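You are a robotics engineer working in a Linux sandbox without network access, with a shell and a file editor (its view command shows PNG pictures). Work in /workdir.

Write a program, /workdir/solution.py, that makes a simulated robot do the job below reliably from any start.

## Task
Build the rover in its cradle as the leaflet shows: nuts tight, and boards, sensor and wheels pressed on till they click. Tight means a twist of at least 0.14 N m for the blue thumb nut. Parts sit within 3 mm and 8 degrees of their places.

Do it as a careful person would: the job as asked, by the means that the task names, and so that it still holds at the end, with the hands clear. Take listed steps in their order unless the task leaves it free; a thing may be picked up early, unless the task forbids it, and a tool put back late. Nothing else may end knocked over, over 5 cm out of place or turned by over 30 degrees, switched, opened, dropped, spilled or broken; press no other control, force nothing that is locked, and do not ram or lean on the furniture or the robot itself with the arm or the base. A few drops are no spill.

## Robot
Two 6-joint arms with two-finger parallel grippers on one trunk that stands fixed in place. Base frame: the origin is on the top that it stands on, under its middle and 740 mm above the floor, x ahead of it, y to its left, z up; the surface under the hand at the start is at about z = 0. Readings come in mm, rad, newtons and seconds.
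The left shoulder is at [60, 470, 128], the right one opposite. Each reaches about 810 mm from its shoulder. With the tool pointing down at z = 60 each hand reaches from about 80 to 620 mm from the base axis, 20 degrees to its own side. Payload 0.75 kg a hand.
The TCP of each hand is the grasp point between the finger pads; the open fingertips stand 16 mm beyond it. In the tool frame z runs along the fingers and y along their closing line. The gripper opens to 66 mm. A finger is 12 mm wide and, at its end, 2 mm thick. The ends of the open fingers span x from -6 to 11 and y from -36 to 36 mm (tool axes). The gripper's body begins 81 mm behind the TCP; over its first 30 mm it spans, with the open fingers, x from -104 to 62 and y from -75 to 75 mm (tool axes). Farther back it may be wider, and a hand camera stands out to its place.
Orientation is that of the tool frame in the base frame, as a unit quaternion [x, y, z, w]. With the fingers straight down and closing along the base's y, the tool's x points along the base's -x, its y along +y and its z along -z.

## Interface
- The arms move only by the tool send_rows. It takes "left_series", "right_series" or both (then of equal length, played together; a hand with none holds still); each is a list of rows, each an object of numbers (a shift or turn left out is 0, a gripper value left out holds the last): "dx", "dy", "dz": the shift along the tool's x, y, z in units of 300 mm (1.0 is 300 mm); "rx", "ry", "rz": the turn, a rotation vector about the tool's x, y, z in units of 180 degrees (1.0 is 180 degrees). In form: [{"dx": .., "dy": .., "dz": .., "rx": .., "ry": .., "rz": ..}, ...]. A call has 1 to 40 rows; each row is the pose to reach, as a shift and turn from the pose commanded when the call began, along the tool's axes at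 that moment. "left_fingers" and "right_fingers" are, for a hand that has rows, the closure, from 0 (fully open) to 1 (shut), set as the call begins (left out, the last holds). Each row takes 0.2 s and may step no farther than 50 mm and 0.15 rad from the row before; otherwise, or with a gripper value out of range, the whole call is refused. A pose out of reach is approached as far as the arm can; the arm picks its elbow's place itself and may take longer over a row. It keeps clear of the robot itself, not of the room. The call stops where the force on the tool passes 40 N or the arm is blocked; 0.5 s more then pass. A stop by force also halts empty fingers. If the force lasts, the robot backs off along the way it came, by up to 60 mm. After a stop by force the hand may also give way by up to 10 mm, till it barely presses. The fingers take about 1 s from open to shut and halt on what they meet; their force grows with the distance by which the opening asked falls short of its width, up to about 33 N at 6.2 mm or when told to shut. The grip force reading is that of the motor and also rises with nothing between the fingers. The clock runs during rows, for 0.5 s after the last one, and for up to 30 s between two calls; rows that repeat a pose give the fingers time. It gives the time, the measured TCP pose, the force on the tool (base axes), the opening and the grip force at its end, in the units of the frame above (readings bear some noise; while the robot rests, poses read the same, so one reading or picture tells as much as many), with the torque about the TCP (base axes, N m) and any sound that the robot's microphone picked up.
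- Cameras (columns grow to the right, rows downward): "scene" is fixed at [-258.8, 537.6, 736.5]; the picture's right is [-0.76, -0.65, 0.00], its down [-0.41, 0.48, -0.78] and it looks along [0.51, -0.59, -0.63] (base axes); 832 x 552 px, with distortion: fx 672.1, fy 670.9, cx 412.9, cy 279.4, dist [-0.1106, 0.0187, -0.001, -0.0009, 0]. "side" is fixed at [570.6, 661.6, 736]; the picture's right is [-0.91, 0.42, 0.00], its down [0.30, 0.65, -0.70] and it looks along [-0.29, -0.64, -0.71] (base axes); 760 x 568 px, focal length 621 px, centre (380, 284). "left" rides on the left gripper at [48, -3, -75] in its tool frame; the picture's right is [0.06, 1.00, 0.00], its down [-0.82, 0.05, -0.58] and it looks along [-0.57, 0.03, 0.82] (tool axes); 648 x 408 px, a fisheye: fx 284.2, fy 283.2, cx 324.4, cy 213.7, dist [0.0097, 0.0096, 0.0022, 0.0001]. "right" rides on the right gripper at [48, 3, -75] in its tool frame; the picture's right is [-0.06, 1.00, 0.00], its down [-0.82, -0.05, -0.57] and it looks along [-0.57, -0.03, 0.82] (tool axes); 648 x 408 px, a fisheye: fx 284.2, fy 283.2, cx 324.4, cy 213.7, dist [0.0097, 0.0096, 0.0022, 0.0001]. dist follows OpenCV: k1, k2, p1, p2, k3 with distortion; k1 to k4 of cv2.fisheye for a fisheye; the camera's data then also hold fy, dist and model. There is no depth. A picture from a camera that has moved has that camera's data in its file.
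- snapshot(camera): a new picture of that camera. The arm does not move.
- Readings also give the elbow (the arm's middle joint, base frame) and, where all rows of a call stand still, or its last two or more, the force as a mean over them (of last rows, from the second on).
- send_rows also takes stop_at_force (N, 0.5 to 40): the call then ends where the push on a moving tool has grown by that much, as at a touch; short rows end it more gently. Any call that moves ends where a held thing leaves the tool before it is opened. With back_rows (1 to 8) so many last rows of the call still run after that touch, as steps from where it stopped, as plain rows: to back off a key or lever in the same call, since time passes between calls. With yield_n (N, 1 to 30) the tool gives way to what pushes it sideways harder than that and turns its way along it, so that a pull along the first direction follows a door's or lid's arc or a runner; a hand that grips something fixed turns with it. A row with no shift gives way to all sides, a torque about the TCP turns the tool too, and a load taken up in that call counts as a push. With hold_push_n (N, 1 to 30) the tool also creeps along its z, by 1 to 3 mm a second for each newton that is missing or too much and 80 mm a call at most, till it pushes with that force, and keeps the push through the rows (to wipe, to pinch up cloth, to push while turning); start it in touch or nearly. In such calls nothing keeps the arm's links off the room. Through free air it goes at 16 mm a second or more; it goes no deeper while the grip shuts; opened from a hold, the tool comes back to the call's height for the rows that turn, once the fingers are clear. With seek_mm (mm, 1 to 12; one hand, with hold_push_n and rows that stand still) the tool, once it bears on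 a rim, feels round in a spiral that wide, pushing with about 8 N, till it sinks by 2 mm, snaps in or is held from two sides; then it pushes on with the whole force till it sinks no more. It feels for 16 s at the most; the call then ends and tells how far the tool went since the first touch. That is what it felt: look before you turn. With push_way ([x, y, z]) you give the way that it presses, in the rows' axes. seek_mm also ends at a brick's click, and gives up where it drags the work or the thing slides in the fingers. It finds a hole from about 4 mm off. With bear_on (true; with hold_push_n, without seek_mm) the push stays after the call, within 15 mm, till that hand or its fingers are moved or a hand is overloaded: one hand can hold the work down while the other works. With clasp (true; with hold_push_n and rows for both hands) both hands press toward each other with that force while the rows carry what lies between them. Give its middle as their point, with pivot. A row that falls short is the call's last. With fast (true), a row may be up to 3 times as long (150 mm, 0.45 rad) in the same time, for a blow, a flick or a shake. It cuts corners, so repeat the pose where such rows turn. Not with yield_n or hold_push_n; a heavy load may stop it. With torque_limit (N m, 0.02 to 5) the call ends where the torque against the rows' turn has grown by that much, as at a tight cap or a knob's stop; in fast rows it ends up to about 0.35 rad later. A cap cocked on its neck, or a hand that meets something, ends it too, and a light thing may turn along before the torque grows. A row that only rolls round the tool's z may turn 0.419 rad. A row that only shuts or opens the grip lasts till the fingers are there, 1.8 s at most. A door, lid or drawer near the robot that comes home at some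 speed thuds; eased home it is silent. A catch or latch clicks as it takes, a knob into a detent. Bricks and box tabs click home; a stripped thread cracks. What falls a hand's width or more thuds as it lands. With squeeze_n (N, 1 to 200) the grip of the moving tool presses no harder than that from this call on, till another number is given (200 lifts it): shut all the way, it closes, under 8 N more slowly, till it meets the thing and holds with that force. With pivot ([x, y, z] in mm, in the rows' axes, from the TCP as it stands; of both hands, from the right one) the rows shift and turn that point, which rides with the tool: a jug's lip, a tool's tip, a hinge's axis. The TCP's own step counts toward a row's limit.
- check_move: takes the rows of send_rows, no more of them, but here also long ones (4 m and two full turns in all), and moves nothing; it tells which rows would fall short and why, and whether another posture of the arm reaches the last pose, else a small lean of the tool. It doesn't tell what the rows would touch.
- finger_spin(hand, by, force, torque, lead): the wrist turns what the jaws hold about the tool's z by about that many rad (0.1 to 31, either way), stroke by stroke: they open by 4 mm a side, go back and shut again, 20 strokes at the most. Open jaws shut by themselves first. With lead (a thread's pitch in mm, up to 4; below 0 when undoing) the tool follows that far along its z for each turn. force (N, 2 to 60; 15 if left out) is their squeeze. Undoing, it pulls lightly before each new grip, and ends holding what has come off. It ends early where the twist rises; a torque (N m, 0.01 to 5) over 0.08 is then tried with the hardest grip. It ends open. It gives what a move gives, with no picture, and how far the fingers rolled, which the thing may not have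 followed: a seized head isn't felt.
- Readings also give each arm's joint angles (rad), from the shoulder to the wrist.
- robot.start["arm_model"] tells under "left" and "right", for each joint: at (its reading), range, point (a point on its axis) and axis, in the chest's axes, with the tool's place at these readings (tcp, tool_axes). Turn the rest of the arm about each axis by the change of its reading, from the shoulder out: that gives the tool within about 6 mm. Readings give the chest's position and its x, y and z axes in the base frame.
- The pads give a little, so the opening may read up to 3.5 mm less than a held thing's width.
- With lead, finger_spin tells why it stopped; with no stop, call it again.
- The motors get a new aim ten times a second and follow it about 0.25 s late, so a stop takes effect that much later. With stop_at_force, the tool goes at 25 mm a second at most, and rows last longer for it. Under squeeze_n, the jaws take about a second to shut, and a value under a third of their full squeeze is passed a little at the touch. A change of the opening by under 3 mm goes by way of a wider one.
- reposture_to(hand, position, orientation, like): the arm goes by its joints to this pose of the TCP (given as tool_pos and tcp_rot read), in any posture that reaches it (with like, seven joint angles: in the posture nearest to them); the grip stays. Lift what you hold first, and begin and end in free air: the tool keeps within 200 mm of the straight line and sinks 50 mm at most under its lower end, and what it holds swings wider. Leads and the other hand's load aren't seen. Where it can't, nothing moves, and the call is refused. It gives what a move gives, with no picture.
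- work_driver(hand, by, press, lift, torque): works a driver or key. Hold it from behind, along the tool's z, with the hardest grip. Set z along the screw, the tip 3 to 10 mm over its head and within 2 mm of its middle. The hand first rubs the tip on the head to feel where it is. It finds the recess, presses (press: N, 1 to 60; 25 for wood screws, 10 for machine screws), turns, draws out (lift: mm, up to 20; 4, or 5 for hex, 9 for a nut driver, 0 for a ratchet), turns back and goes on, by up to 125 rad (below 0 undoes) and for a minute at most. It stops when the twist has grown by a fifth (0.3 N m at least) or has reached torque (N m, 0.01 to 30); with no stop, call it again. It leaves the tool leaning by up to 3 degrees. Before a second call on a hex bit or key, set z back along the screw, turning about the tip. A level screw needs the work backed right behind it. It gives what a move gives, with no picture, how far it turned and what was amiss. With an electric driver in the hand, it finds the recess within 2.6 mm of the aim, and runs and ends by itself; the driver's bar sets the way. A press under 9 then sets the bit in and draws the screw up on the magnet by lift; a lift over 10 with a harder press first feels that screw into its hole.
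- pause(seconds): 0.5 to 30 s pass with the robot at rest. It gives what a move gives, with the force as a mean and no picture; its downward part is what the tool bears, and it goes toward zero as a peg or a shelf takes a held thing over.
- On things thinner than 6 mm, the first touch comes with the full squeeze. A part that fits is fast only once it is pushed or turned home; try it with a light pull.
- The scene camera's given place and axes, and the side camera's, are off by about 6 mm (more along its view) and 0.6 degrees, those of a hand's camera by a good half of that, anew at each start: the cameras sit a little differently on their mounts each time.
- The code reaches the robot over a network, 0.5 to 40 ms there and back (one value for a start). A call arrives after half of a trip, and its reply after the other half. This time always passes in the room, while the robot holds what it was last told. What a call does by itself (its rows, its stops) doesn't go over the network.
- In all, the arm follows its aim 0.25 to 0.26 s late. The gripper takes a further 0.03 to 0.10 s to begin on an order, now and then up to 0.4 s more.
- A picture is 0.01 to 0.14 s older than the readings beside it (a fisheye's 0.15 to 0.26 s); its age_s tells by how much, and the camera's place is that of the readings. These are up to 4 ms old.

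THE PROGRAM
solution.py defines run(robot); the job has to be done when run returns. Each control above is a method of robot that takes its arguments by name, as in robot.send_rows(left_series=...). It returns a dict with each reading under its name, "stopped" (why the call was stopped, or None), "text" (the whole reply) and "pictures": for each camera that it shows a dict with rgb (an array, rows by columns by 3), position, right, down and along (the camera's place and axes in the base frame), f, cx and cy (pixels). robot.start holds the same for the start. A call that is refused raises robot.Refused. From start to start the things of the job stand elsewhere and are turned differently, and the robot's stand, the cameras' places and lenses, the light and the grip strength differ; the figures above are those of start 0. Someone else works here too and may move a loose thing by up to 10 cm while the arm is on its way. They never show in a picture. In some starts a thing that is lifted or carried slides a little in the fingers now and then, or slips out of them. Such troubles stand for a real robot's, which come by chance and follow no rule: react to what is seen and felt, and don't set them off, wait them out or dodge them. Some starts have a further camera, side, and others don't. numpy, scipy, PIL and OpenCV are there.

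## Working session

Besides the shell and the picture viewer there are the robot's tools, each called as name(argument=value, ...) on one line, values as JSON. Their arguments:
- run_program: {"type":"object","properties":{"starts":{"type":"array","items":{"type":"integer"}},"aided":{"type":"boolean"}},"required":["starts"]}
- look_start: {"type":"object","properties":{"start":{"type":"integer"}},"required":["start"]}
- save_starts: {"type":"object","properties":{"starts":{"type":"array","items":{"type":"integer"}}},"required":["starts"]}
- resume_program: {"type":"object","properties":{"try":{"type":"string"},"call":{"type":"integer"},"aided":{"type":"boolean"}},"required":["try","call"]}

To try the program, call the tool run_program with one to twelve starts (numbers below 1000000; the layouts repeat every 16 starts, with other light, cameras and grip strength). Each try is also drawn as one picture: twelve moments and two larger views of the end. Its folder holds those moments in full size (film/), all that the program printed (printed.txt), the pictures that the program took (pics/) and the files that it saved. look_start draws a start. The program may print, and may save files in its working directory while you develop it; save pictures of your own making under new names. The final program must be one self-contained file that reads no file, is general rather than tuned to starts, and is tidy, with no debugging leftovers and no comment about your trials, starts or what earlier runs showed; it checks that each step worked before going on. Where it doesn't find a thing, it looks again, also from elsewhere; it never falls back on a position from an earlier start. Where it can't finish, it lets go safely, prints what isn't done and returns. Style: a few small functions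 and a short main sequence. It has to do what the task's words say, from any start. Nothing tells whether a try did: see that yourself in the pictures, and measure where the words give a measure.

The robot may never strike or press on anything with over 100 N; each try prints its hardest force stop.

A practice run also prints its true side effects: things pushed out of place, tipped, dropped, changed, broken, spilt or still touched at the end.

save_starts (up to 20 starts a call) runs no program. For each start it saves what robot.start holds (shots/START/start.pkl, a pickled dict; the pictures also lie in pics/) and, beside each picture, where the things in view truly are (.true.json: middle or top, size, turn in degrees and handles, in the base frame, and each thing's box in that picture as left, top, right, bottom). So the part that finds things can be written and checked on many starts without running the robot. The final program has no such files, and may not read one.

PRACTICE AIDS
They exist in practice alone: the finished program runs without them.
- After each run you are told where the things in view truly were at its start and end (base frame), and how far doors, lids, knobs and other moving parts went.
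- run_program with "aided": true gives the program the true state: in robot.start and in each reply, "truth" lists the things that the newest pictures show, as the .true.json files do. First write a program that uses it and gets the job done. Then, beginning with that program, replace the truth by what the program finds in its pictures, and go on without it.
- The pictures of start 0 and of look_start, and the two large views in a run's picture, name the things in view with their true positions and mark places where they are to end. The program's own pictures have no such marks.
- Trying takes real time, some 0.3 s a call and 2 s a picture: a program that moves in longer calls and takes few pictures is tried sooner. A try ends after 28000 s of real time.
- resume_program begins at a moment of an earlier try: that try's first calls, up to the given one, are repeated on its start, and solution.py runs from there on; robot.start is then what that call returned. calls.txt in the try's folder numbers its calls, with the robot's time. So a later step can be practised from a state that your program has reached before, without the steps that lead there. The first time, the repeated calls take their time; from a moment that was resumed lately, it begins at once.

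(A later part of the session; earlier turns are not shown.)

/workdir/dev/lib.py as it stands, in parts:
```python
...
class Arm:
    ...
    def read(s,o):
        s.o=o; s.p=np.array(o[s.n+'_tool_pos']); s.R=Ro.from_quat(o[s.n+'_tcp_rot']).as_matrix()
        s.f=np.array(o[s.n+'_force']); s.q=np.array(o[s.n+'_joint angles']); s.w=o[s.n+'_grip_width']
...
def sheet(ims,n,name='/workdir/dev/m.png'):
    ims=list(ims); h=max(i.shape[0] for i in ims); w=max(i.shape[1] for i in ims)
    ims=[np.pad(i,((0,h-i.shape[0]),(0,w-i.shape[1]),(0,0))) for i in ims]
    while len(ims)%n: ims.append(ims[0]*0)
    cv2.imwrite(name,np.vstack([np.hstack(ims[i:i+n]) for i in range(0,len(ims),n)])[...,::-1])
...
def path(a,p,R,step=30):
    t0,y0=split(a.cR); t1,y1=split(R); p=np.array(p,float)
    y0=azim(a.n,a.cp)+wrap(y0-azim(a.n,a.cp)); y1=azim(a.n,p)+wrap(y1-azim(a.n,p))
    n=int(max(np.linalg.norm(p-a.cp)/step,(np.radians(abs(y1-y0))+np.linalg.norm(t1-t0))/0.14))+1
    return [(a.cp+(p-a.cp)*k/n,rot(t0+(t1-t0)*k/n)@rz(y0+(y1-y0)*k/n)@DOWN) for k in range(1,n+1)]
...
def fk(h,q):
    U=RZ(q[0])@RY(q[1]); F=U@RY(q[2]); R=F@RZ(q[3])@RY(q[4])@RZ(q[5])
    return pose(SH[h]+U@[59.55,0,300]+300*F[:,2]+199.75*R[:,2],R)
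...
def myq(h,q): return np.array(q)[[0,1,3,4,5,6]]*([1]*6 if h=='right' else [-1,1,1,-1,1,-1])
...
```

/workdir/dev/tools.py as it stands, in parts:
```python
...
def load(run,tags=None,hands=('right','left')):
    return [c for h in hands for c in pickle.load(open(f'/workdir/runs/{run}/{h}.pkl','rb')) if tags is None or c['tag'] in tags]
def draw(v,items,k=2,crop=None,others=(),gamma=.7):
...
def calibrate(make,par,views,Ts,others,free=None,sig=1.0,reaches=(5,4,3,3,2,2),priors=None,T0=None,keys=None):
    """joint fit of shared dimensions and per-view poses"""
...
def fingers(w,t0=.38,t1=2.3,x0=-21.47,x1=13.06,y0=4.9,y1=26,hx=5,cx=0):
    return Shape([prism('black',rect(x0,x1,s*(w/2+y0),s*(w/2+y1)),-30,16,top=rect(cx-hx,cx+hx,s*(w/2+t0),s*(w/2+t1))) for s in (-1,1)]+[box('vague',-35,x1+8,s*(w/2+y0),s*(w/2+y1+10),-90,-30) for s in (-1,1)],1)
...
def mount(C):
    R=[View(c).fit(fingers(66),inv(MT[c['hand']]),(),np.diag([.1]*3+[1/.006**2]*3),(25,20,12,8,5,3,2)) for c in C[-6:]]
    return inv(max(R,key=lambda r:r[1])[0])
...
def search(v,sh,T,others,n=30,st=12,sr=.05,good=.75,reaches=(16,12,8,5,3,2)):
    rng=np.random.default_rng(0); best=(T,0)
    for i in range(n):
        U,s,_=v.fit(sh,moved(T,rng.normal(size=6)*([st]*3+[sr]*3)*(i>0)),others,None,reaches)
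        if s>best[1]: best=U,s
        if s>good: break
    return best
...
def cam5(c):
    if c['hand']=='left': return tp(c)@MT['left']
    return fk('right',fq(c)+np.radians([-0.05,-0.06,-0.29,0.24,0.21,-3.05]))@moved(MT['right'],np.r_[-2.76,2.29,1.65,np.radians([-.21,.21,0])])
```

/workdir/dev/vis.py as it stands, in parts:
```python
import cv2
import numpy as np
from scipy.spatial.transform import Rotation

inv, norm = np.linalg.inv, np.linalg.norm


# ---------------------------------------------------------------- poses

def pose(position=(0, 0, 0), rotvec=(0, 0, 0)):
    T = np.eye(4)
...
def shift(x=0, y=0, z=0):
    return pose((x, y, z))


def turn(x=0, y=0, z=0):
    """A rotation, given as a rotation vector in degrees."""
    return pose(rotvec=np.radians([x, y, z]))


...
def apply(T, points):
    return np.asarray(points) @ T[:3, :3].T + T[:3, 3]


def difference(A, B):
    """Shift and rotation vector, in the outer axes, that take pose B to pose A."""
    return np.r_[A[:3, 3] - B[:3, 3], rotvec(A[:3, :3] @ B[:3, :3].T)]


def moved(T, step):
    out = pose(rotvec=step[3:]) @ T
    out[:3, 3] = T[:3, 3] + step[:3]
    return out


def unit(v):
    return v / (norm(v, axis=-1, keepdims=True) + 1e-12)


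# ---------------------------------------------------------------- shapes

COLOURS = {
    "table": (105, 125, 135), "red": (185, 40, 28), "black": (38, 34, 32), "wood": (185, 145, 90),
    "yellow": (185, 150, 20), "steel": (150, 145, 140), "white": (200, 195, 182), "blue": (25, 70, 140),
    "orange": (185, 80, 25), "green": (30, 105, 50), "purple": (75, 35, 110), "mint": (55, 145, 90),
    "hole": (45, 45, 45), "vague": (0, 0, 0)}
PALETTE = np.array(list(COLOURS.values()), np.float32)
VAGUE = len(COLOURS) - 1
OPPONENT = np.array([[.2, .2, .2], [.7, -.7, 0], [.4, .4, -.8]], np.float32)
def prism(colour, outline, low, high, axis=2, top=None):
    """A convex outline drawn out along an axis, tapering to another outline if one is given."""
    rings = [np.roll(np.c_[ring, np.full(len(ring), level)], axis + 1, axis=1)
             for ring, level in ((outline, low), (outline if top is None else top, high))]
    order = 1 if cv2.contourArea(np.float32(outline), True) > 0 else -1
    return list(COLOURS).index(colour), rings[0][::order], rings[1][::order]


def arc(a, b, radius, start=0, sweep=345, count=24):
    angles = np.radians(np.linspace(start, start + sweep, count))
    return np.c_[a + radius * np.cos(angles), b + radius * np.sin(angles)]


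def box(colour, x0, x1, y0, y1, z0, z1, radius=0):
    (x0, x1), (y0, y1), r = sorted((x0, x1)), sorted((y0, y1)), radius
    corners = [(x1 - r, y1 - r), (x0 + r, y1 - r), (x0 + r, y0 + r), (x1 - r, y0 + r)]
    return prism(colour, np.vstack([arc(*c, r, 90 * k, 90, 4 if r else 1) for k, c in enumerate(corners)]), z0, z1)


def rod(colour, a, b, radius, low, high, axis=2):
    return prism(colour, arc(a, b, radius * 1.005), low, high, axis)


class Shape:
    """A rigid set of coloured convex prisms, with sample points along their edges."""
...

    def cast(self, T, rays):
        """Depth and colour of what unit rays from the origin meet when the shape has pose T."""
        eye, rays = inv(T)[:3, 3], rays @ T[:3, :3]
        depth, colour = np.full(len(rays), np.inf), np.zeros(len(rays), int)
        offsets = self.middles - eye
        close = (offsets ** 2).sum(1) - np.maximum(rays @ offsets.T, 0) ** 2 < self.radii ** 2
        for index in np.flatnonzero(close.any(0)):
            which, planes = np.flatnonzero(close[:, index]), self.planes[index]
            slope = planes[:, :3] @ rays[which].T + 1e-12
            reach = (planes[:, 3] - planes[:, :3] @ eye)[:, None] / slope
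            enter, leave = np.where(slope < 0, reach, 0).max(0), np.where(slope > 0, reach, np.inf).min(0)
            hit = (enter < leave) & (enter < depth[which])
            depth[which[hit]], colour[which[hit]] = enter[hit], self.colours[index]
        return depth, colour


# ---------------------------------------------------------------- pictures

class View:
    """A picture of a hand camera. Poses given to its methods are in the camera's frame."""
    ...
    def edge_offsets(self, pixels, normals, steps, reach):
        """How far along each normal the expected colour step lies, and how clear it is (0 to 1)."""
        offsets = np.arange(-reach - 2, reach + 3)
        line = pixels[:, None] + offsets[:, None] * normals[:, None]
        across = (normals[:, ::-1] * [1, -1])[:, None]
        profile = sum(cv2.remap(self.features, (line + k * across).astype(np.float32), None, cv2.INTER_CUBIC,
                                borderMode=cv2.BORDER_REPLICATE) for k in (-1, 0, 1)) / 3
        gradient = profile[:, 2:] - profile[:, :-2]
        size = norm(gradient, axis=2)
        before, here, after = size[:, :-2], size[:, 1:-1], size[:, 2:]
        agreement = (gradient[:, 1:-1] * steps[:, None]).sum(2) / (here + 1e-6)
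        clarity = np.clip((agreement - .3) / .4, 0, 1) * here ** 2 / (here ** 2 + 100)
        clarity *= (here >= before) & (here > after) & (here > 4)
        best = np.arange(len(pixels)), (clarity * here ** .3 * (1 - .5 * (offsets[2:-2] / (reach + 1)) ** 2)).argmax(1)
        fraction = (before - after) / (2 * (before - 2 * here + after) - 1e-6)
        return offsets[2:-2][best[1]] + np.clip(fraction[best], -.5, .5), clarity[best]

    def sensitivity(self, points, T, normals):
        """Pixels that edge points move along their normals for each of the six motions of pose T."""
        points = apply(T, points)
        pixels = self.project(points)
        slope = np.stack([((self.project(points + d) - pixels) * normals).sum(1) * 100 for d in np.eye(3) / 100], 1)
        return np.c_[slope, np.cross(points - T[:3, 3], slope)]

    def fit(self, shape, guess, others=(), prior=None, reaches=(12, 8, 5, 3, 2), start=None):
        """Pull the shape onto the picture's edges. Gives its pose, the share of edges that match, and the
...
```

View /workdir/dev/m.png

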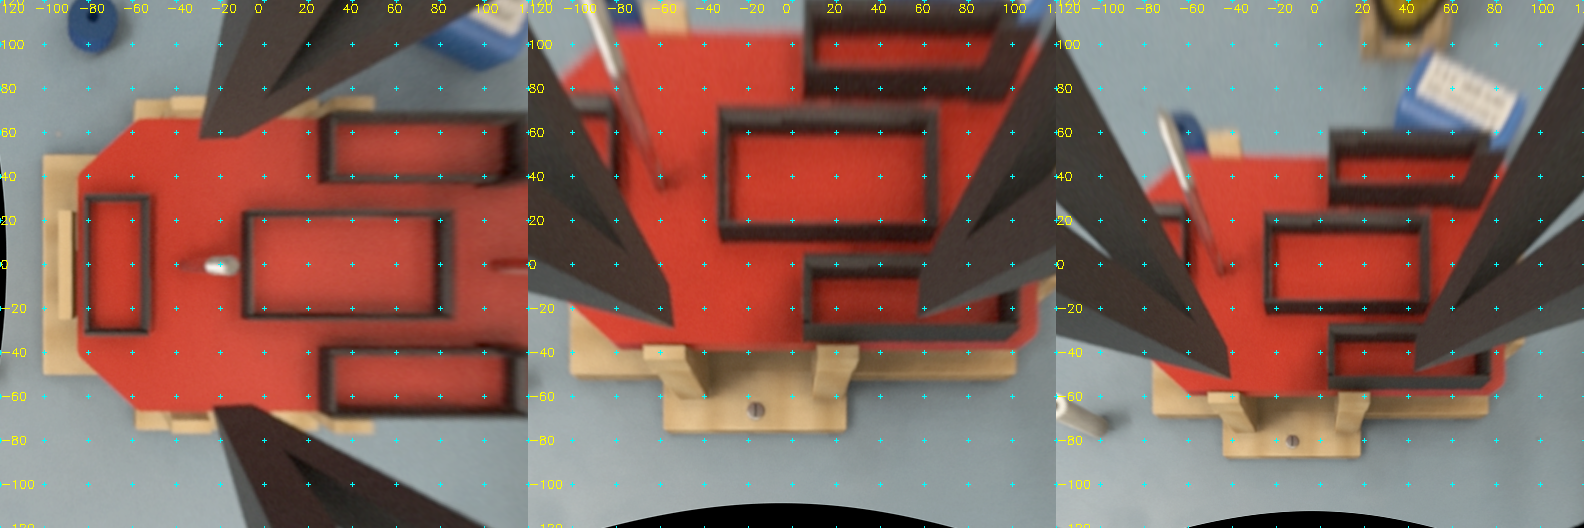

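View /workdir/dev/m2.png

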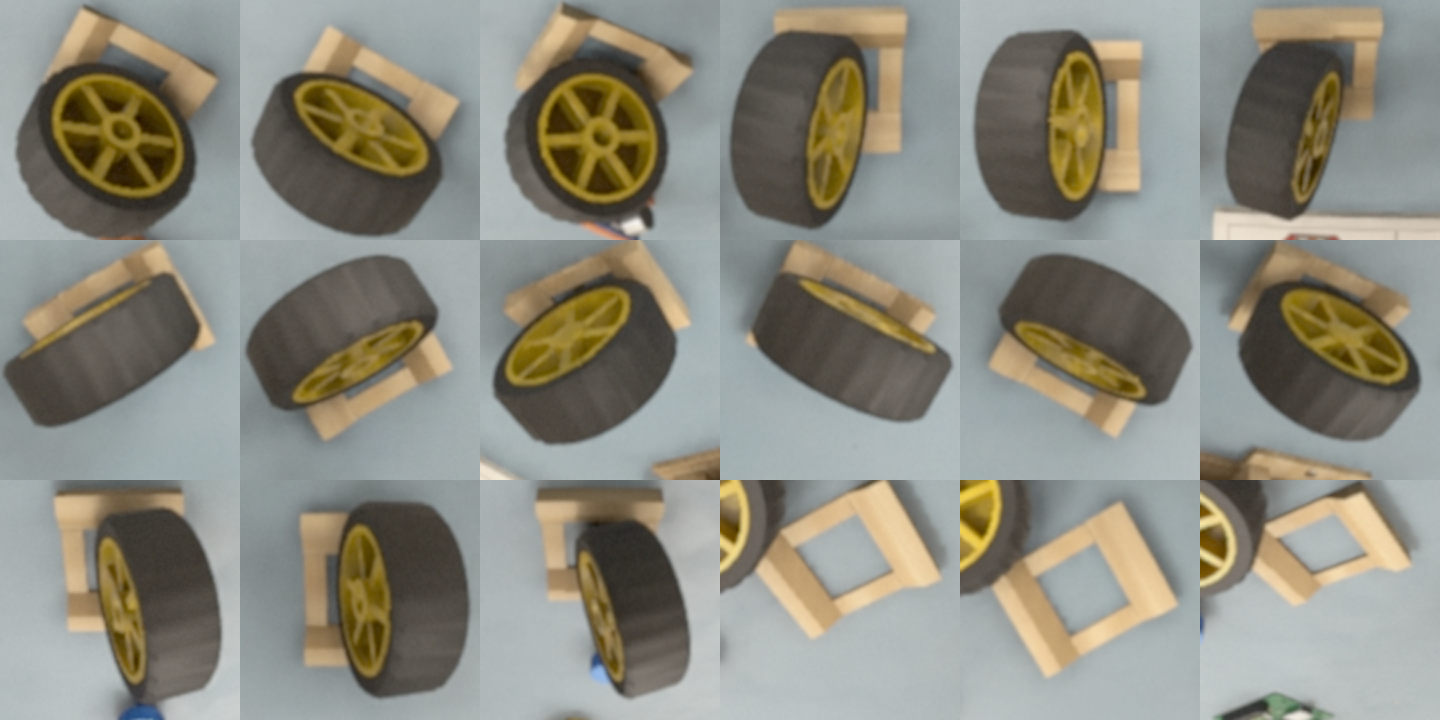

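```bash
cd /workdir/dev; cat > t1.py <<'E'
from tools import *
def wheel(R,w,r,c,R2,wr):
    return Shape([rod('black',0,0,R,-c,c,1),prism('black',arc(0,0,R*1.005),c,w,1,top=arc(0,0,R2)),prism('black',arc(0,0,R2),-w,-c,1,top=arc(0,0,R*1.005)),rod('yellow',0,0,r,-w-wr,-w,1),rod('yellow',0,0,r,w,w+wr,1)],1.5)
C=load('005_start13',['wheel'])[:15]; M=mount(C); V=[View(c) for c in C]; O=[[(fingers(66),inv(M))]]*15
par=dict(R=27.9,w=10,r=21.9,c=8,R2=26.5,wr=.1)
T0=[inv(cam5(c))@shift(390,-205,27.5) for c in C]
Ts=[v.fit(wheel(**par),T,O[0])[0] for v,T in zip(V,T0)]
W=np.median([(cam5(c)@T)[:3,3] for c,T in zip(C,Ts)],0); print(W)
T0=[inv(cam5(c))@shift(*W) for c in C]
par,Ts=calibrate(wheel,par,V,Ts,O,free=['R','w','r','c','R2'],reaches=(4,4,3,3,2,2,2),T0=T0,priors=[np.diag([1.]*3+[1/.01**2]*3)]*15)
print(np.array([(cam5(c)@T)[:3,3] for c,T in zip(C,Ts)]).std(0))
for s in range(16):
    o=pickle.load(open(f'../shots/{s}/start.pkl','rb'))
    print(s,[ (fk(h,myq(h,o[h+'_joint angles']))[:3,3]-o[h+'_tool_pos']).round(1) for h in ('left','right')],end=' ')
print(o['arm_model']['left'])
E
python3 t1.py; ls ../runs/004_start10/pics | head -30
```

```text
[ 390.72 -208.67   31.07]
scores [0.08 0.11 0.16 0.36] mad px 0.893
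R=28.32(~0.2), w=9.86(~0.3), r=21.84(~0.3), c=8.43(~0.3), R2=26.50(~1.0)
[0.46 0.83 0.7 ]
0 [array([ 0. , -0.4, -0.1]), array([-0.1, -0.3, -0.2])] 1 [array([-0.1, -0.2,  0.1]), array([-0.3,  0.8, -0.8])] 2 [array([ 0.4, -0.4,  0.5]), array([ 0.2,  0.2, -0.1])] 3 [array([-0. , -0.1,  0.2]), array([ 0.1, -0.1,  0.3])] 4 [array([-0.5, -0.2,  0.1]), array([-0.6,  0.3,  0.1])] 5 [array([ 0.2, -0.1,  0. ]), array([-0.3,  0. ,  0.4])] 6 [array([-0. ,  0. ,  0.3]), array([ 0. , -0.2, -0.6])] 7 [array([-0.1, -0.3, -0.1]), array([-0.5,  0.2, -0.5])] 8 [array([-0.4, -0.2, -0.1]), array([-0.3,  0.2,  0.2])] 9 [array([-0.1,  0.4,  0. ]), array([0. , 0.1, 0.6])] 10 [array([ 0.5, -0.1, -0.2]), array([ 0.4, -0.1,  0.7])] 11 [array([ 0.2, -0.1, -0.5]), array([-0.4,  0.2,  0.5])] 12 [array([-0.3, -0.3,  0.2]), array([-0.3, -0.1,  0.1])] 13 [array([-0.4, -0.2, -0. ]), array([0.2, 0.3, 0.1])] 14 [array([-0. ,  0.1,  0. ]), array([-0.2,  0.2, -0.4])] 15 [array([ 0. , -0.6, -0.3]), array([-0.3, -0.1,  0.5])] {'at': [0.94056, 0.49131, 0.0, 0.84509, 0.0007, 1.82788, 0.93462], 'range': [[-3.05433, 3.05433], [-1.81514, 1.22173], [0.0, 0.0], [0.03491, 3.10669], [-3.05433, 3.05433], [-1.8326, 2.19911], [-3.05433, 3.05433]], 'point': [[60.0, 470.0, -48.0], [60.0, 470.0, 0.0], [60.0, 470.0, 0.0], [174.4, 313.2, 236.4], [289.0, 156.1, 282.9], [346.3, 77.5, 306.1], [344.9, 79.4, 201.4]], 'axis': [[0.0, 0.0, -1.0], [0.8079, 0.5893, 0.0], [0.0, 0.0, 0.0], [0.8079, 0.5893, 0.0], [-0.5732, 0.7858, -0.2322], [0.808, 0.5892, -0.0006], [0.014, -0.018, 0.9997]], 'slides': [False, False, False, False, False, False, False], 'tcp': [343.6, 81.1, 106.4], 'tool_axes': [[-0.9999, 0.0052, 0.0132], [0.0054, 0.9998, 0.018], [-0.0132, 0.018, -0.9998]]}
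000_left.json
000_left.png
000_right.json
000_right.png
000_scene.json
000_scene.png
000_side.json
000_side.png
002_right.json
002_right.png
004_right.json
004_right.png
006_right.json
006_right.png
009_right.json
009_right.png
011_right.json
011_right.png
013_right.json
013_right.png
017_left.json
017_left.png
019_left.json
019_left.png
022_left.json
022_left.png
024_left.json
024_left.png
026_left.json
026_left.png
```

```bash
cd /workdir/dev; sed -i '/^for s in range(16)/,$d' t1.py; cat >> t1.py <<'E'
sheet([draw(V[i],[(wheel(**par),Ts[i])],2,(160,160),O[0]) for i in (0,3,6,8,12)],5)
E
python3 t1.py
```

```text
[ 390.72 -208.67   31.07]
scores [0.08 0.11 0.16 0.36] mad px 0.893
R=28.32(~0.2), w=9.86(~0.3), r=21.84(~0.3), c=8.43(~0.3), R2=26.50(~1.0)
[0.46 0.83 0.7 ]
```

View /workdir/dev/m.png

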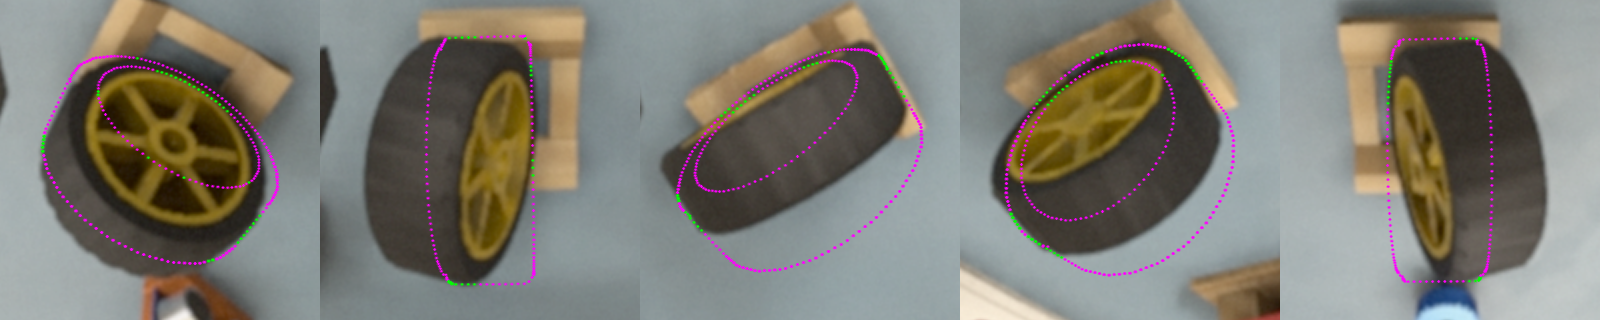

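```bash
cd /workdir/dev; cat > t1.py <<'E'
from tools import *
def wheel(R,w,r,c,R2,wr):
    return Shape([rod('black',0,0,R,-c,c,1),prism('black',arc(0,0,R*1.005),c,w,1,top=arc(0,0,R2)),prism('black',arc(0,0,R2),-w,-c,1,top=arc(0,0,R*1.005)),rod('yellow',0,0,r,-w-wr,-w,1),rod('yellow',0,0,r,w,w+wr,1)],1.5)
C=load('005_start13',['wheel'])[:15]; M=mount(C); V=[View(c) for c in C]; O=[[(fingers(66),inv(M))]]*15
par=dict(R=27.9,w=10,r=21.9,c=8,R2=26.5,wr=.1)
T0=[inv(cam5(c))@shift(390,-212,31)@turn(x=20) for c in C]
Ts=[search(v,wheel(**par),T,O[0],st=3,sr=.1,good=.6)[0] for v,T in zip(V,T0)]
W=[cam5(c)@T for c,T in zip(C,Ts)]; print(np.array([np.r_[w[:3,3],w[:3,1]] for w in W]))
par,Ts=calibrate(wheel,par,V,Ts,O,free=['R','w','r','c','R2'],reaches=(4,4,3,3,2,2,2),sig=.7)
sheet([draw(V[i],[(wheel(**par),Ts[i])],2,(160,160),O[0]) for i in (0,3,6,8,12)],5)
E
python3 t1.py
```

```text
[[ 390.88 -214.62   29.61   -0.01    0.95    0.31]
 [ 391.28 -213.98   29.91   -0.01    0.95    0.32]
 [ 391.32 -215.65   29.43   -0.01    0.95    0.31]
 [ 391.6  -214.51   29.21   -0.01    0.95    0.32]
 [ 391.15 -214.06   29.83   -0.01    0.95    0.32]
 [ 393.18 -214.91   29.23   -0.02    0.95    0.32]
 [ 391.37 -212.87   29.46   -0.      0.95    0.32]
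 [ 390.6  -213.76   29.32   -0.01    0.95    0.32]
 [ 391.64 -212.49   29.87    0.      0.95    0.32]
 [ 389.49 -212.58   28.56   -0.02    0.95    0.31]
 [ 390.15 -214.23   29.25   -0.01    0.95    0.31]
 [ 389.83 -212.19   30.31   -0.01    0.95    0.31]
 [ 389.09 -214.25   28.97    0.      0.95    0.32]
 [ 390.47 -214.67   29.72   -0.01    0.95    0.32]
 [ 388.08 -214.25   29.72    0.      0.95    0.32]]
scores [0.74 0.78 0.89 0.98] mad px 0.246
R=28.04(~0.4), w=9.60, r=21.62(~0.3), c=8.08, R2=26.77(~0.4)
```

View /workdir/dev/m.png

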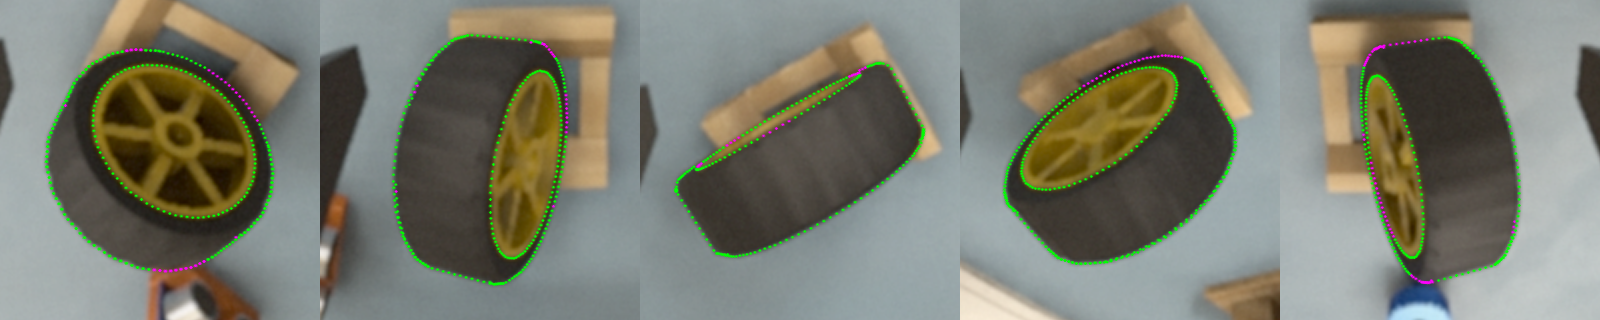

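```bash
mkdir -p /workdir/dev/src; cd /workdir/dev; python3 - <<'E'
s=open('vis.py').read()
a=s[:s.index('# ---------------------------------------------------------------- pictures')]
a=a.replace('''import cv2
import numpy as np
from scipy.spatial.transform import Rotation
''','''"""Builds the rover of the leaflet. Lengths are in mm, poses are 4 x 4 matrices."""
from dataclasses import dataclass
from functools import lru_cache
from itertools import product

import cv2
import numpy as np
from scipy.optimize import least_squares
from scipy.spatial.transform import Rotation
''')
a=a.replace('''inv, norm = np.linalg.inv, np.linalg.norm
''','''inv, norm = np.linalg.inv, np.linalg.norm


class Setback(Exception):
    """A step did not work out."""
''')
a=a.replace('''def unit(v):
    return v / (norm(v, axis=-1, keepdims=True) + 1e-12)
''','''def unit(v):
    return v / (norm(v, axis=-1, keepdims=True) + 1e-12)


def doubt(mm, degrees, axes=np.eye(4)):
    """The information matrix of a pose that is known to so many mm and degrees in the given axes."""
    spread = np.r_[np.ones(3) * mm, np.ones(3) * np.radians(degrees)]
    R = np.kron(np.eye(2), axes[:3, :3])
    return R @ np.diag(spread ** -2) @ R.T
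''')
a=a.replace('''def box(colour, x0, x1, y0, y1, z0, z1, radius=0):
    (x0, x1), (y0, y1), r = sorted((x0, x1)), sorted((y0, y1)), radius
    corners = [(x1 - r, y1 - r), (x0 + r, y1 - r), (x0 + r, y0 + r), (x1 - r, y0 + r)]
    return prism(colour, np.vstack([arc(*c, r, 90 * k, 90, 4 if r else 1) for k, c in enumerate(corners)]), z0, z1)
''','''def oblong(x0, x1, y0, y1, radius=0):
    (x0, x1), (y0, y1), r = sorted((x0, x1)), sorted((y0, y1)), radius
    corners = [(x1 - r, y1 - r), (x0 + r, y1 - r), (x0 + r, y0 + r), (x1 - r, y0 + r)]
    return np.vstack([arc(*c, r, 90 * k, 90, 4 if r else 1) for k, c in enumerate(corners)])


def box(colour, x0, x1, y0, y1, z0, z1, radius=0):
    return prism(colour, oblong(x0, x1, y0, y1, radius), z0, z1)


def bevelled(colour, wide, narrow, low, high, bevel):
    return [prism(colour, narrow, low, low + bevel, top=wide), prism(colour, wide, low + bevel, high - bevel),
            prism(colour, wide, high - bevel, high, top=narrow)]


def cushion(colour, x0, x1, half_width, height, radius):
    cut = .586 * radius
    return bevelled(colour, oblong(x0, x1, -half_width, half_width, radius),
                    oblong(x0 + cut, x1 - cut, cut - half_width, half_width - cut, radius - cut), 0, height, cut)
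''')
a=a.replace('''    def cast(self, T, rays):
        """Depth and colour of what unit rays from the origin meet when the shape has pose T."""
        eye, rays = inv(T)[:3, 3], rays @ T[:3, :3]''','''    def joined(self, other, T):
        return Shape(self.prisms + [(colour, apply(T, low), apply(T, high)) for colour, low, high in other.prisms])

    def gap(self, T, points, most):
        """About how close the points come to the shape when it has pose T."""
        points = apply(inv(T), points)
        beside = norm(self.middles - np.clip(self.middles, points.min(0), points.max(0)), axis=1) - self.radii
        return min([most] + [(self.planes[k][:, :3] @ points.T - self.planes[k][:, 3:]).max(0).min()
                             for k in np.flatnonzero(beside < most)])

    def cast(self, T, eye, rays):
        """Depth and colour of what unit rays from the eye meet when the shape has pose T."""
        eye, rays = apply(inv(T), eye), rays @ T[:3, :3]''')
open('src/1_geometry.py','w').write(a)
E
cat > src/2_view.py <<'E'
# ---------------------------------------------------------------- pictures

class View:
    """A picture of a hand camera, with the camera's pose and the things (shape, pose) that may block the sight."""

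    def __init__(self, picture, camera, blinds=()):
        self.picture, self.camera, self.eye, self.blinds = picture, camera, camera[:3, 3], list(blinds)
        self.rgb = cv2.GaussianBlur(np.ascontiguousarray(picture["rgb"], np.float32), (0, 0), .6)
        self.features = self.rgb @ OPPONENT.T
        self.focal = np.array([picture["f"], picture["fy"]])
        self.centre = np.array([picture["cx"], picture["cy"]])
        self.lens = np.r_[picture["dist"][::-1], 1]

    def project(self, points):
        points = (points - self.eye) @ self.camera[:3, :3]
        radius = norm(points[..., :2], axis=-1, keepdims=True) + 1e-9
        angle = np.arctan2(radius, points[..., 2:])
        return self.centre + self.focal * points[..., :2] * angle * np.polyval(self.lens, angle ** 2) / radius

    def rays(self, pixels):
        flat = (pixels - self.centre) / self.focal
        angle = radius = norm(flat, axis=-1, keepdims=True) + 1e-9
        for _ in range(5):
            angle = radius / np.polyval(self.lens, angle ** 2)
        return np.concatenate([flat * np.sin(angle) / radius, np.cos(angle)], -1) @ self.camera[:3, :3].T

    def shows(self, pixels, margin=4):
        inside = ((pixels > margin) & (pixels < np.array(self.rgb.shape[1::-1]) - margin)).all(-1)
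        return inside & (norm((pixels - self.centre) / self.focal, axis=-1) < 1.08)

    def cast(self, scene, pixels):
        rays = self.rays(pixels)
        depths, colours = map(np.array, zip(*[shape.cast(T, self.eye, rays) for shape, T in [*scene, *self.blinds]]))
        return depths.min(0), colours[depths.argmin(0), np.arange(len(rays))]

    def outline(self, shape, T, others):
        """The shape's visible colour edges: points, pixels, outward normals and expected colour steps."""
        sight = shape.points - apply(inv(T), self.eye)
        which = np.flatnonzero((sight * shape.face_a).sum(1) * (sight * shape.face_b).sum(1) < 0)
        which = which[self.shows(self.project(apply(T, shape.points[which])))]
        points = apply(T, shape.points[which])
        pixels = self.project(points)
        along = self.project(points + .1 * shape.tangents[which] @ T[:3, :3].T) - pixels
        normals = unit(along[:, ::-1] * [1, -1])
        outward = self.project(points + .1 * (shape.face_a + shape.face_b)[which] @ T[:3, :3].T) - pixels
        normals *= np.sign((normals * outward).sum(1))[:, None]
        depth, colour = self.cast([(shape, T), *others], np.vstack([pixels + k * normals for k in (0, -1.2, 1.2, 3)]))
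        (_, inner, outer, beyond), own = colour.reshape(4, len(which)), shape.colours[shape.owner[which]]
        keep = (depth[:len(which)] > norm(points - self.eye, axis=1) - .5) & (inner == own)
        keep &= (outer != own) & (beyond != own) & (outer != VAGUE) & (beyond != VAGUE)
        return points[keep], pixels[keep], normals[keep], unit((PALETTE[outer] - PALETTE[own])[keep] @ OPPONENT.T)

    def edge_offsets(self, pixels, normals, steps, reach):
        """How far along each normal the expected colour step lies, and how clear it is (0 to 1)."""
        offsets = np.arange(-reach - 2, reach + 3)
        line = pixels[:, None] + offsets[:, None] * normals[:, None]
        across = (normals[:, ::-1] * [1, -1])[:, None]
        profile = sum(cv2.remap(self.features, (line + k * across).astype(np.float32), None, cv2.INTER_CUBIC,
                                borderMode=cv2.BORDER_REPLICATE) for k in (-1, 0, 1)) / 3
        gradient = profile[:, 2:] - profile[:, :-2]
        size = norm(gradient, axis=2)
        before, here, after = size[:, :-2], size[:, 1:-1], size[:, 2:]
        agreement = (gradient[:, 1:-1] * steps[:, None]).sum(2) / (here + 1e-6)
        clarity = np.clip((agreement - .3) / .4, 0, 1) * here ** 2 / (here ** 2 + 100)
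        clarity *= (here >= before) & (here > after) & (here > 4)
        best = np.arange(len(pixels)), (clarity * here ** .3 * (1 - .5 * (offsets[2:-2] / (reach + 1)) ** 2)).argmax(1)
        fraction = (before - after)[best] / (2 * (before - 2 * here + after)[best] - 1e-6)
        return offsets[2:-2][best[1]] + np.clip(fraction, -.5, .5), clarity[best]

    def sensitivity(self, points, T, normals):
        """Pixels that edge points move along their normals for each of the six motions of pose T."""
        pixels = self.project(points)
        slope = np.stack([((self.project(points + d) - pixels) * normals).sum(1) * 100 for d in np.eye(3) / 100], 1)
        return np.c_[slope, np.cross(points - T[:3, 3], slope)]

    def fit(self, shape, guess, prior, others=(), widest=12, start=None):
        """Pull the shape onto the picture's edges, looking as many pixels around as widest says."""
        T = guess if start is None else start
        for reach in [r for r in (24, 16, 12, 8, 5, 3, 2) if r <= widest]:
            points, pixels, normals, steps = self.outline(shape, T, others)
            if len(points) < 10:
                return Match(guess, 0, np.zeros((6, 6)))
            offsets, clarity = self.edge_offsets(pixels, normals, steps, reach)
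            J, step = self.sensitivity(points, T, normals), np.zeros(6)
            pull = prior @ difference(guess, T)
            for scale in np.geomspace(reach * .7, max(reach * .15, .45), 6):
                weight = clarity / (1 + ((offsets - J @ step) / scale / 1.5) ** 2) ** 2 / (2 * scale) ** 2
                information = J.T @ (J * weight[:, None])
                step = np.linalg.solve(information + prior, J.T @ (weight * offsets) + pull)
            T = moved(T, step)
        return Match(T, np.mean((abs(offsets - J @ step) < 1) & (clarity > .2)), information)


@dataclass
class Match:
    pose: np.ndarray
    score: float
    information: np.ndarray


E
cat > src/3_parts.py <<'E'
# ---------------------------------------------------------------- the kit

SIDES = (-1, 1)
DOWN = turn(y=180)
PLATE_HEIGHT = 35.4
MIDDLE = 11.65
STUDS = (MIDDLE - 58, MIDDLE + 58)
POSTS = list(product((-31, 31), (-16, 16)))
ROUND = range(0, 360, 15)


@dataclass(eq=False)
class Part:
    """A part's frame has its origin in the middle of its underside; it goes into its seat along -z."""
    name: str
    shape: Shape
    colour: str                  # what it is spotted by
    seat: np.ndarray = None      # its place on the chassis
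    travel: float = 0            # from the first touch to the seat
    handle: tuple = (0, 0, 0)    # where the fingers hold it, closing along y
    width: float = 0
    pitches: tuple = (0, -10, 10, -20, 20, -30, -40)
    turns: tuple = (0,)          # turns about z that leave it the same
    pose: np.ndarray = None      # where it was last seen

    def grips(self):
        flips = (0,) if 180 in self.turns else (0, 180)
        return [shift(*self.handle) @ turn(z=flip) @ turn(y=pitch) @ DOWN @ shift(-3, 0, -12)
                for pitch in self.pitches for flip in flips]


def pocket(x0, x1, y0, y1, height, wall=2.4):
    y0, y1 = sorted((y0, y1))
    section = np.array([(wall, 0), (0, 0), (0, height - 1.7), (1.15, height), (wall, height)])
    return ([prism("black", section * [s, 1] + [y, 0], x0 - wall, x1 + wall, 0) for s, y in zip(SIDES, (y0, y1))] +
            [prism("black", (section * [s, 1] + [x, 0])[:, ::-1], y0 - wall, y1 + wall, 1)
             for s, x in zip(SIDES, (x0, x1))])


def chassis():
    outline = np.vstack([[(-63.5, 55), (-86.5, 33.9), (-86.5, -33.9), (-63.5, -55)],
                         arc(80.7, -49.2, 5.8, -90, 90, 5), arc(80.7, 49.2, 5.8, 0, 90, 5)])
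    prisms = [prism("red", outline, -4.3, 0), *pocket(-81.85, -63.1, -23.35, 23.35, 4.5),
              *pocket(-22.95, 46.25, -17.6, 17.6, 5.6)]
    for s, x in zip(SIDES, STUDS):
        prisms += [*pocket(6.05, 72.25, s * 32.9, s * 52.2, 6.6, 2.6), box("black", 61.8, 73.9, s * 28.8, s * 31.2, 0, 15.4),
                   rod("vague", x, 0, 2.2, 0, 28.6), rod("steel", x, 0, 2.5, 28.6, 36.5)]
    return Part("chassis", Shape(prisms, 2), "red")


def motor(side):
    can = np.vstack([arc(0, 11.25, 10, start, 97, 6) for start in (41.5, 221.5)])
    shape = Shape([*cushion("yellow", -4.8, 32.5, 9.3, 22.5, 2.5), prism("yellow", oblong(-7.9, 7.9, 1.25, 21.25, 1), -12, -4.8, 0),
                   prism("steel", can, -28.3, -12, 0), prism("black", can, -33, -28.3, 0),
                   rod("white", 11.25, 21.1, 2.4, *sorted((side * 9.3, side * 23.4)), 1)], 1)
    return Part(f"{hand_of(side)} motor", shape, "yellow", shift(39.4, side * 42.55), 6.6, (6, 0, 14), 18.6)


def battery():
    shape = Shape([*cushion("blue", -34, 34, 17, 18, 5), box("white", -25.7, 25.7, -11.3, 11.3, 17.9, 18.1)], 1.2)
    return Part("battery", shape, "blue", shift(MIDDLE), 5.6, (0, 0, 12), 34, turns=(0, 180))


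def sleeve(name, x):
    shape = Shape([rod("white", 0, 0, 6.3, 0, 22.6), rod("hole", 0, 0, 2.7, 22.5, 22.62)], .8)
    return Part(name, shape, "white", shift(x), 36.6, (0, 0, 14), 12.6, turns=ROUND)


def deck():
    shape = Shape([box("white", -70, 70, -28, 28, 0, 5, 7.4), box("white", 28, 58, -52, 52, 0, 5, 4),
                   *[rod("hole", s * 58, 0, 2.9, 4.9, 5.02) for s in SIDES],
                   *[rod("black", *at, 3.4, 5, 9) for at in POSTS], *[rod("black", *at, 1.36, 9, 13.5) for at in POSTS]])
    return Part("deck", shape, "white", shift(MIDDLE, 0, 22.6), 14, (5, 0, 3.5), 56)


def nut(name, x):
    shape = Shape([rod("blue", 0, 0, 11, 4, 13), rod("blue", 0, 0, 6.2, 0, 4), rod("black", 0, 0, 2.5, 12.9, 13.02)], .7)
    return Part(name, shape, "blue", shift(x, 0, 27.6), 9, (-3, 0, 8), 22, pitches=(0,), turns=ROUND)


def sensor():
    shape = Shape([box("orange", -8.9, 9, -22.9, 22.9, 0, 6.2), box("orange", 4.1, 9, -22.9, 22.9, 6.2, 27.9),
                   box("blue", 2.2, 4.1, -22.6, 22.6, 7.2, 27.4), *[rod("steel", s * 13.1, 17, 8, -9.2, 2.2, 0) for s in SIDES],
                   *[rod("vague", s * 13.1, 17, 7, -9.3, -9.2, 0) for s in SIDES]], 1)
    return Part("sensor", shape, "orange", shift(-72.5), 4.5, (6.5, 0, 14), 45.8)


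def controller():
    shape = Shape([box("green", -36, 36, -27, 27, 0, 1.6, 2), box("steel", 22.2, 37.6, -7.1, 7.1, 1.6, 8.6),
                   *[box("black", -23.4, 23.4, s * 21.4, s * 27, 1.6, 10) for s in SIDES],
                   *[rod("table", *at, 1.77, 1.5, 1.62) for at in POSTS]], 1.2)
    return Part("controller", shape, "green", shift(MIDDLE, 0, 31.6), 4.5, (0, 0, 6.5), 54)


def shield():
    shape = Shape([box("purple", -30, 30, -27, 27, 8.4, 10, 2), box("black", 7.5, 23.8, -7.9, 7.9, 10, 17.6),
                   *[box("mint", -11.85, 11.85, s * 19.4, s * 26.9, 10, 19.9) for s in SIDES],
                   *[box("vague", -23, 23, s * 22, s * 26, 0, 8.4) for s in SIDES],
                   *[rod("vague", -18, s * 6, 4, 10, 19) for s in SIDES]], 1.2)
    return Part("shield", shape, "purple", shift(MIDDLE, 0, 35.6), 6, (0, 0, 13), 54)


def wheel(side):
    shape = Shape([*bevelled("black", arc(0, 0, 28.15), arc(0, 0, 26.8), 0, 19.2, 1.5),
                   rod("yellow", 0, 0, 21.6, -.1, 0), rod("yellow", 0, 0, 21.6, 19.2, 19.3)])
    return Part(f"{hand_of(side)} wheel", shape, "yellow", shift(60.5, side * 57, 11.25) @ turn(x=-90 * side), 9,
                (-4, 0, 9.6), 56, pitches=(-90, -100, -80), turns=ROUND)


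def hand_of(side):
    return "left" if side > 0 else "right"


@lru_cache(None)
def fingers(opening):
    half = opening / 2
    return Shape([piece for s in SIDES for piece in (
        prism("black", oblong(-18.1, 16.5, s * (half + 4.9), s * (half + 26)), -29.6, 16.4,
              top=oblong(-1.6, 8.4, s * (half + .4), s * (half + 2.3))),
        box("vague", -32, 24, s * (half + 4.9), s * (half + 36), -90, -29.6))], 1)


@lru_cache(None)
def hand_points(opening):
    body = [box("black", x0, x1, y0, y1, -111, -81) for x0, x1 in ((-104, -50), (0, 62)) for y0, y1 in ((-75, -25), (25, 75))]
    behind = [box("black", -125, 62, -25, 25, -150, -81), box("black", -35, 35, -35, 35, -235, -111)]
    solid = [(1, low, high) for _, low, high in fingers(opening).prisms]
    return np.vstack([Shape(solid, 3).points, Shape(body + behind, 12).points])


def furniture():
    """The pole and the feet of the arms."""
    return Shape([rod("black", 0, 0, 53, 0, 50), prism("black", arc(0, 0, 42), 50, 100, top=arc(-5, 0, 33)),
                  prism("black", arc(-5, 0, 29), 100, 500, top=arc(-165, 0, 32)),
                  *[piece for s in SIDES for piece in (rod("black", 60, s * 470, 100, 0, 10),
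                                                       rod("black", 60, s * 470, 62, 0, 90),
                                                       rod("black", 60, s * 470, 50, 90, 160))]], 50)


E
ls /workdir/runs/004_start10/; python3 - <<'E'
import sys; sys.path.insert(0,'/workdir/dev')
from tools import *
ims=[cv2.imread(f'/workdir/shots/{s}/pics/000_side.png') for s in (3,11)]
print([i is None for i in ims])
import glob; print(glob.glob('/workdir/shots/3/pics/*png'),glob.glob('/workdir/runs/012_start7/film/*'))
E
```

```text
calls.txt
film
film.png
left.pkl
pics
printed.txt
right.pkl
solution.py
[False, False]
['/workdir/shots/3/pics/000_scene.png', '/workdir/shots/3/pics/000_left.png', '/workdir/shots/3/pics/000_right.png', '/workdir/shots/3/pics/000_side.png'] ['/workdir/runs/012_start7/film/10_205s.png', '/workdir/runs/012_start7/film/07_130s.png', '/workdir/runs/012_start7/film/04_62s.png', '/workdir/runs/012_start7/film/01_17s.png', '/workdir/runs/012_start7/film/05_80s.png', '/workdir/runs/012_start7/film/08_153s.png', '/workdir/runs/012_start7/film/00_0s.png', '/workdir/runs/012_start7/film/06_96s.png', '/workdir/runs/012_start7/film/11_248s.png', '/workdir/runs/012_start7/film/03_45s.png', '/workdir/runs/012_start7/film/02_28s.png', '/workdir/runs/012_start7/film/09_181s.png']
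```

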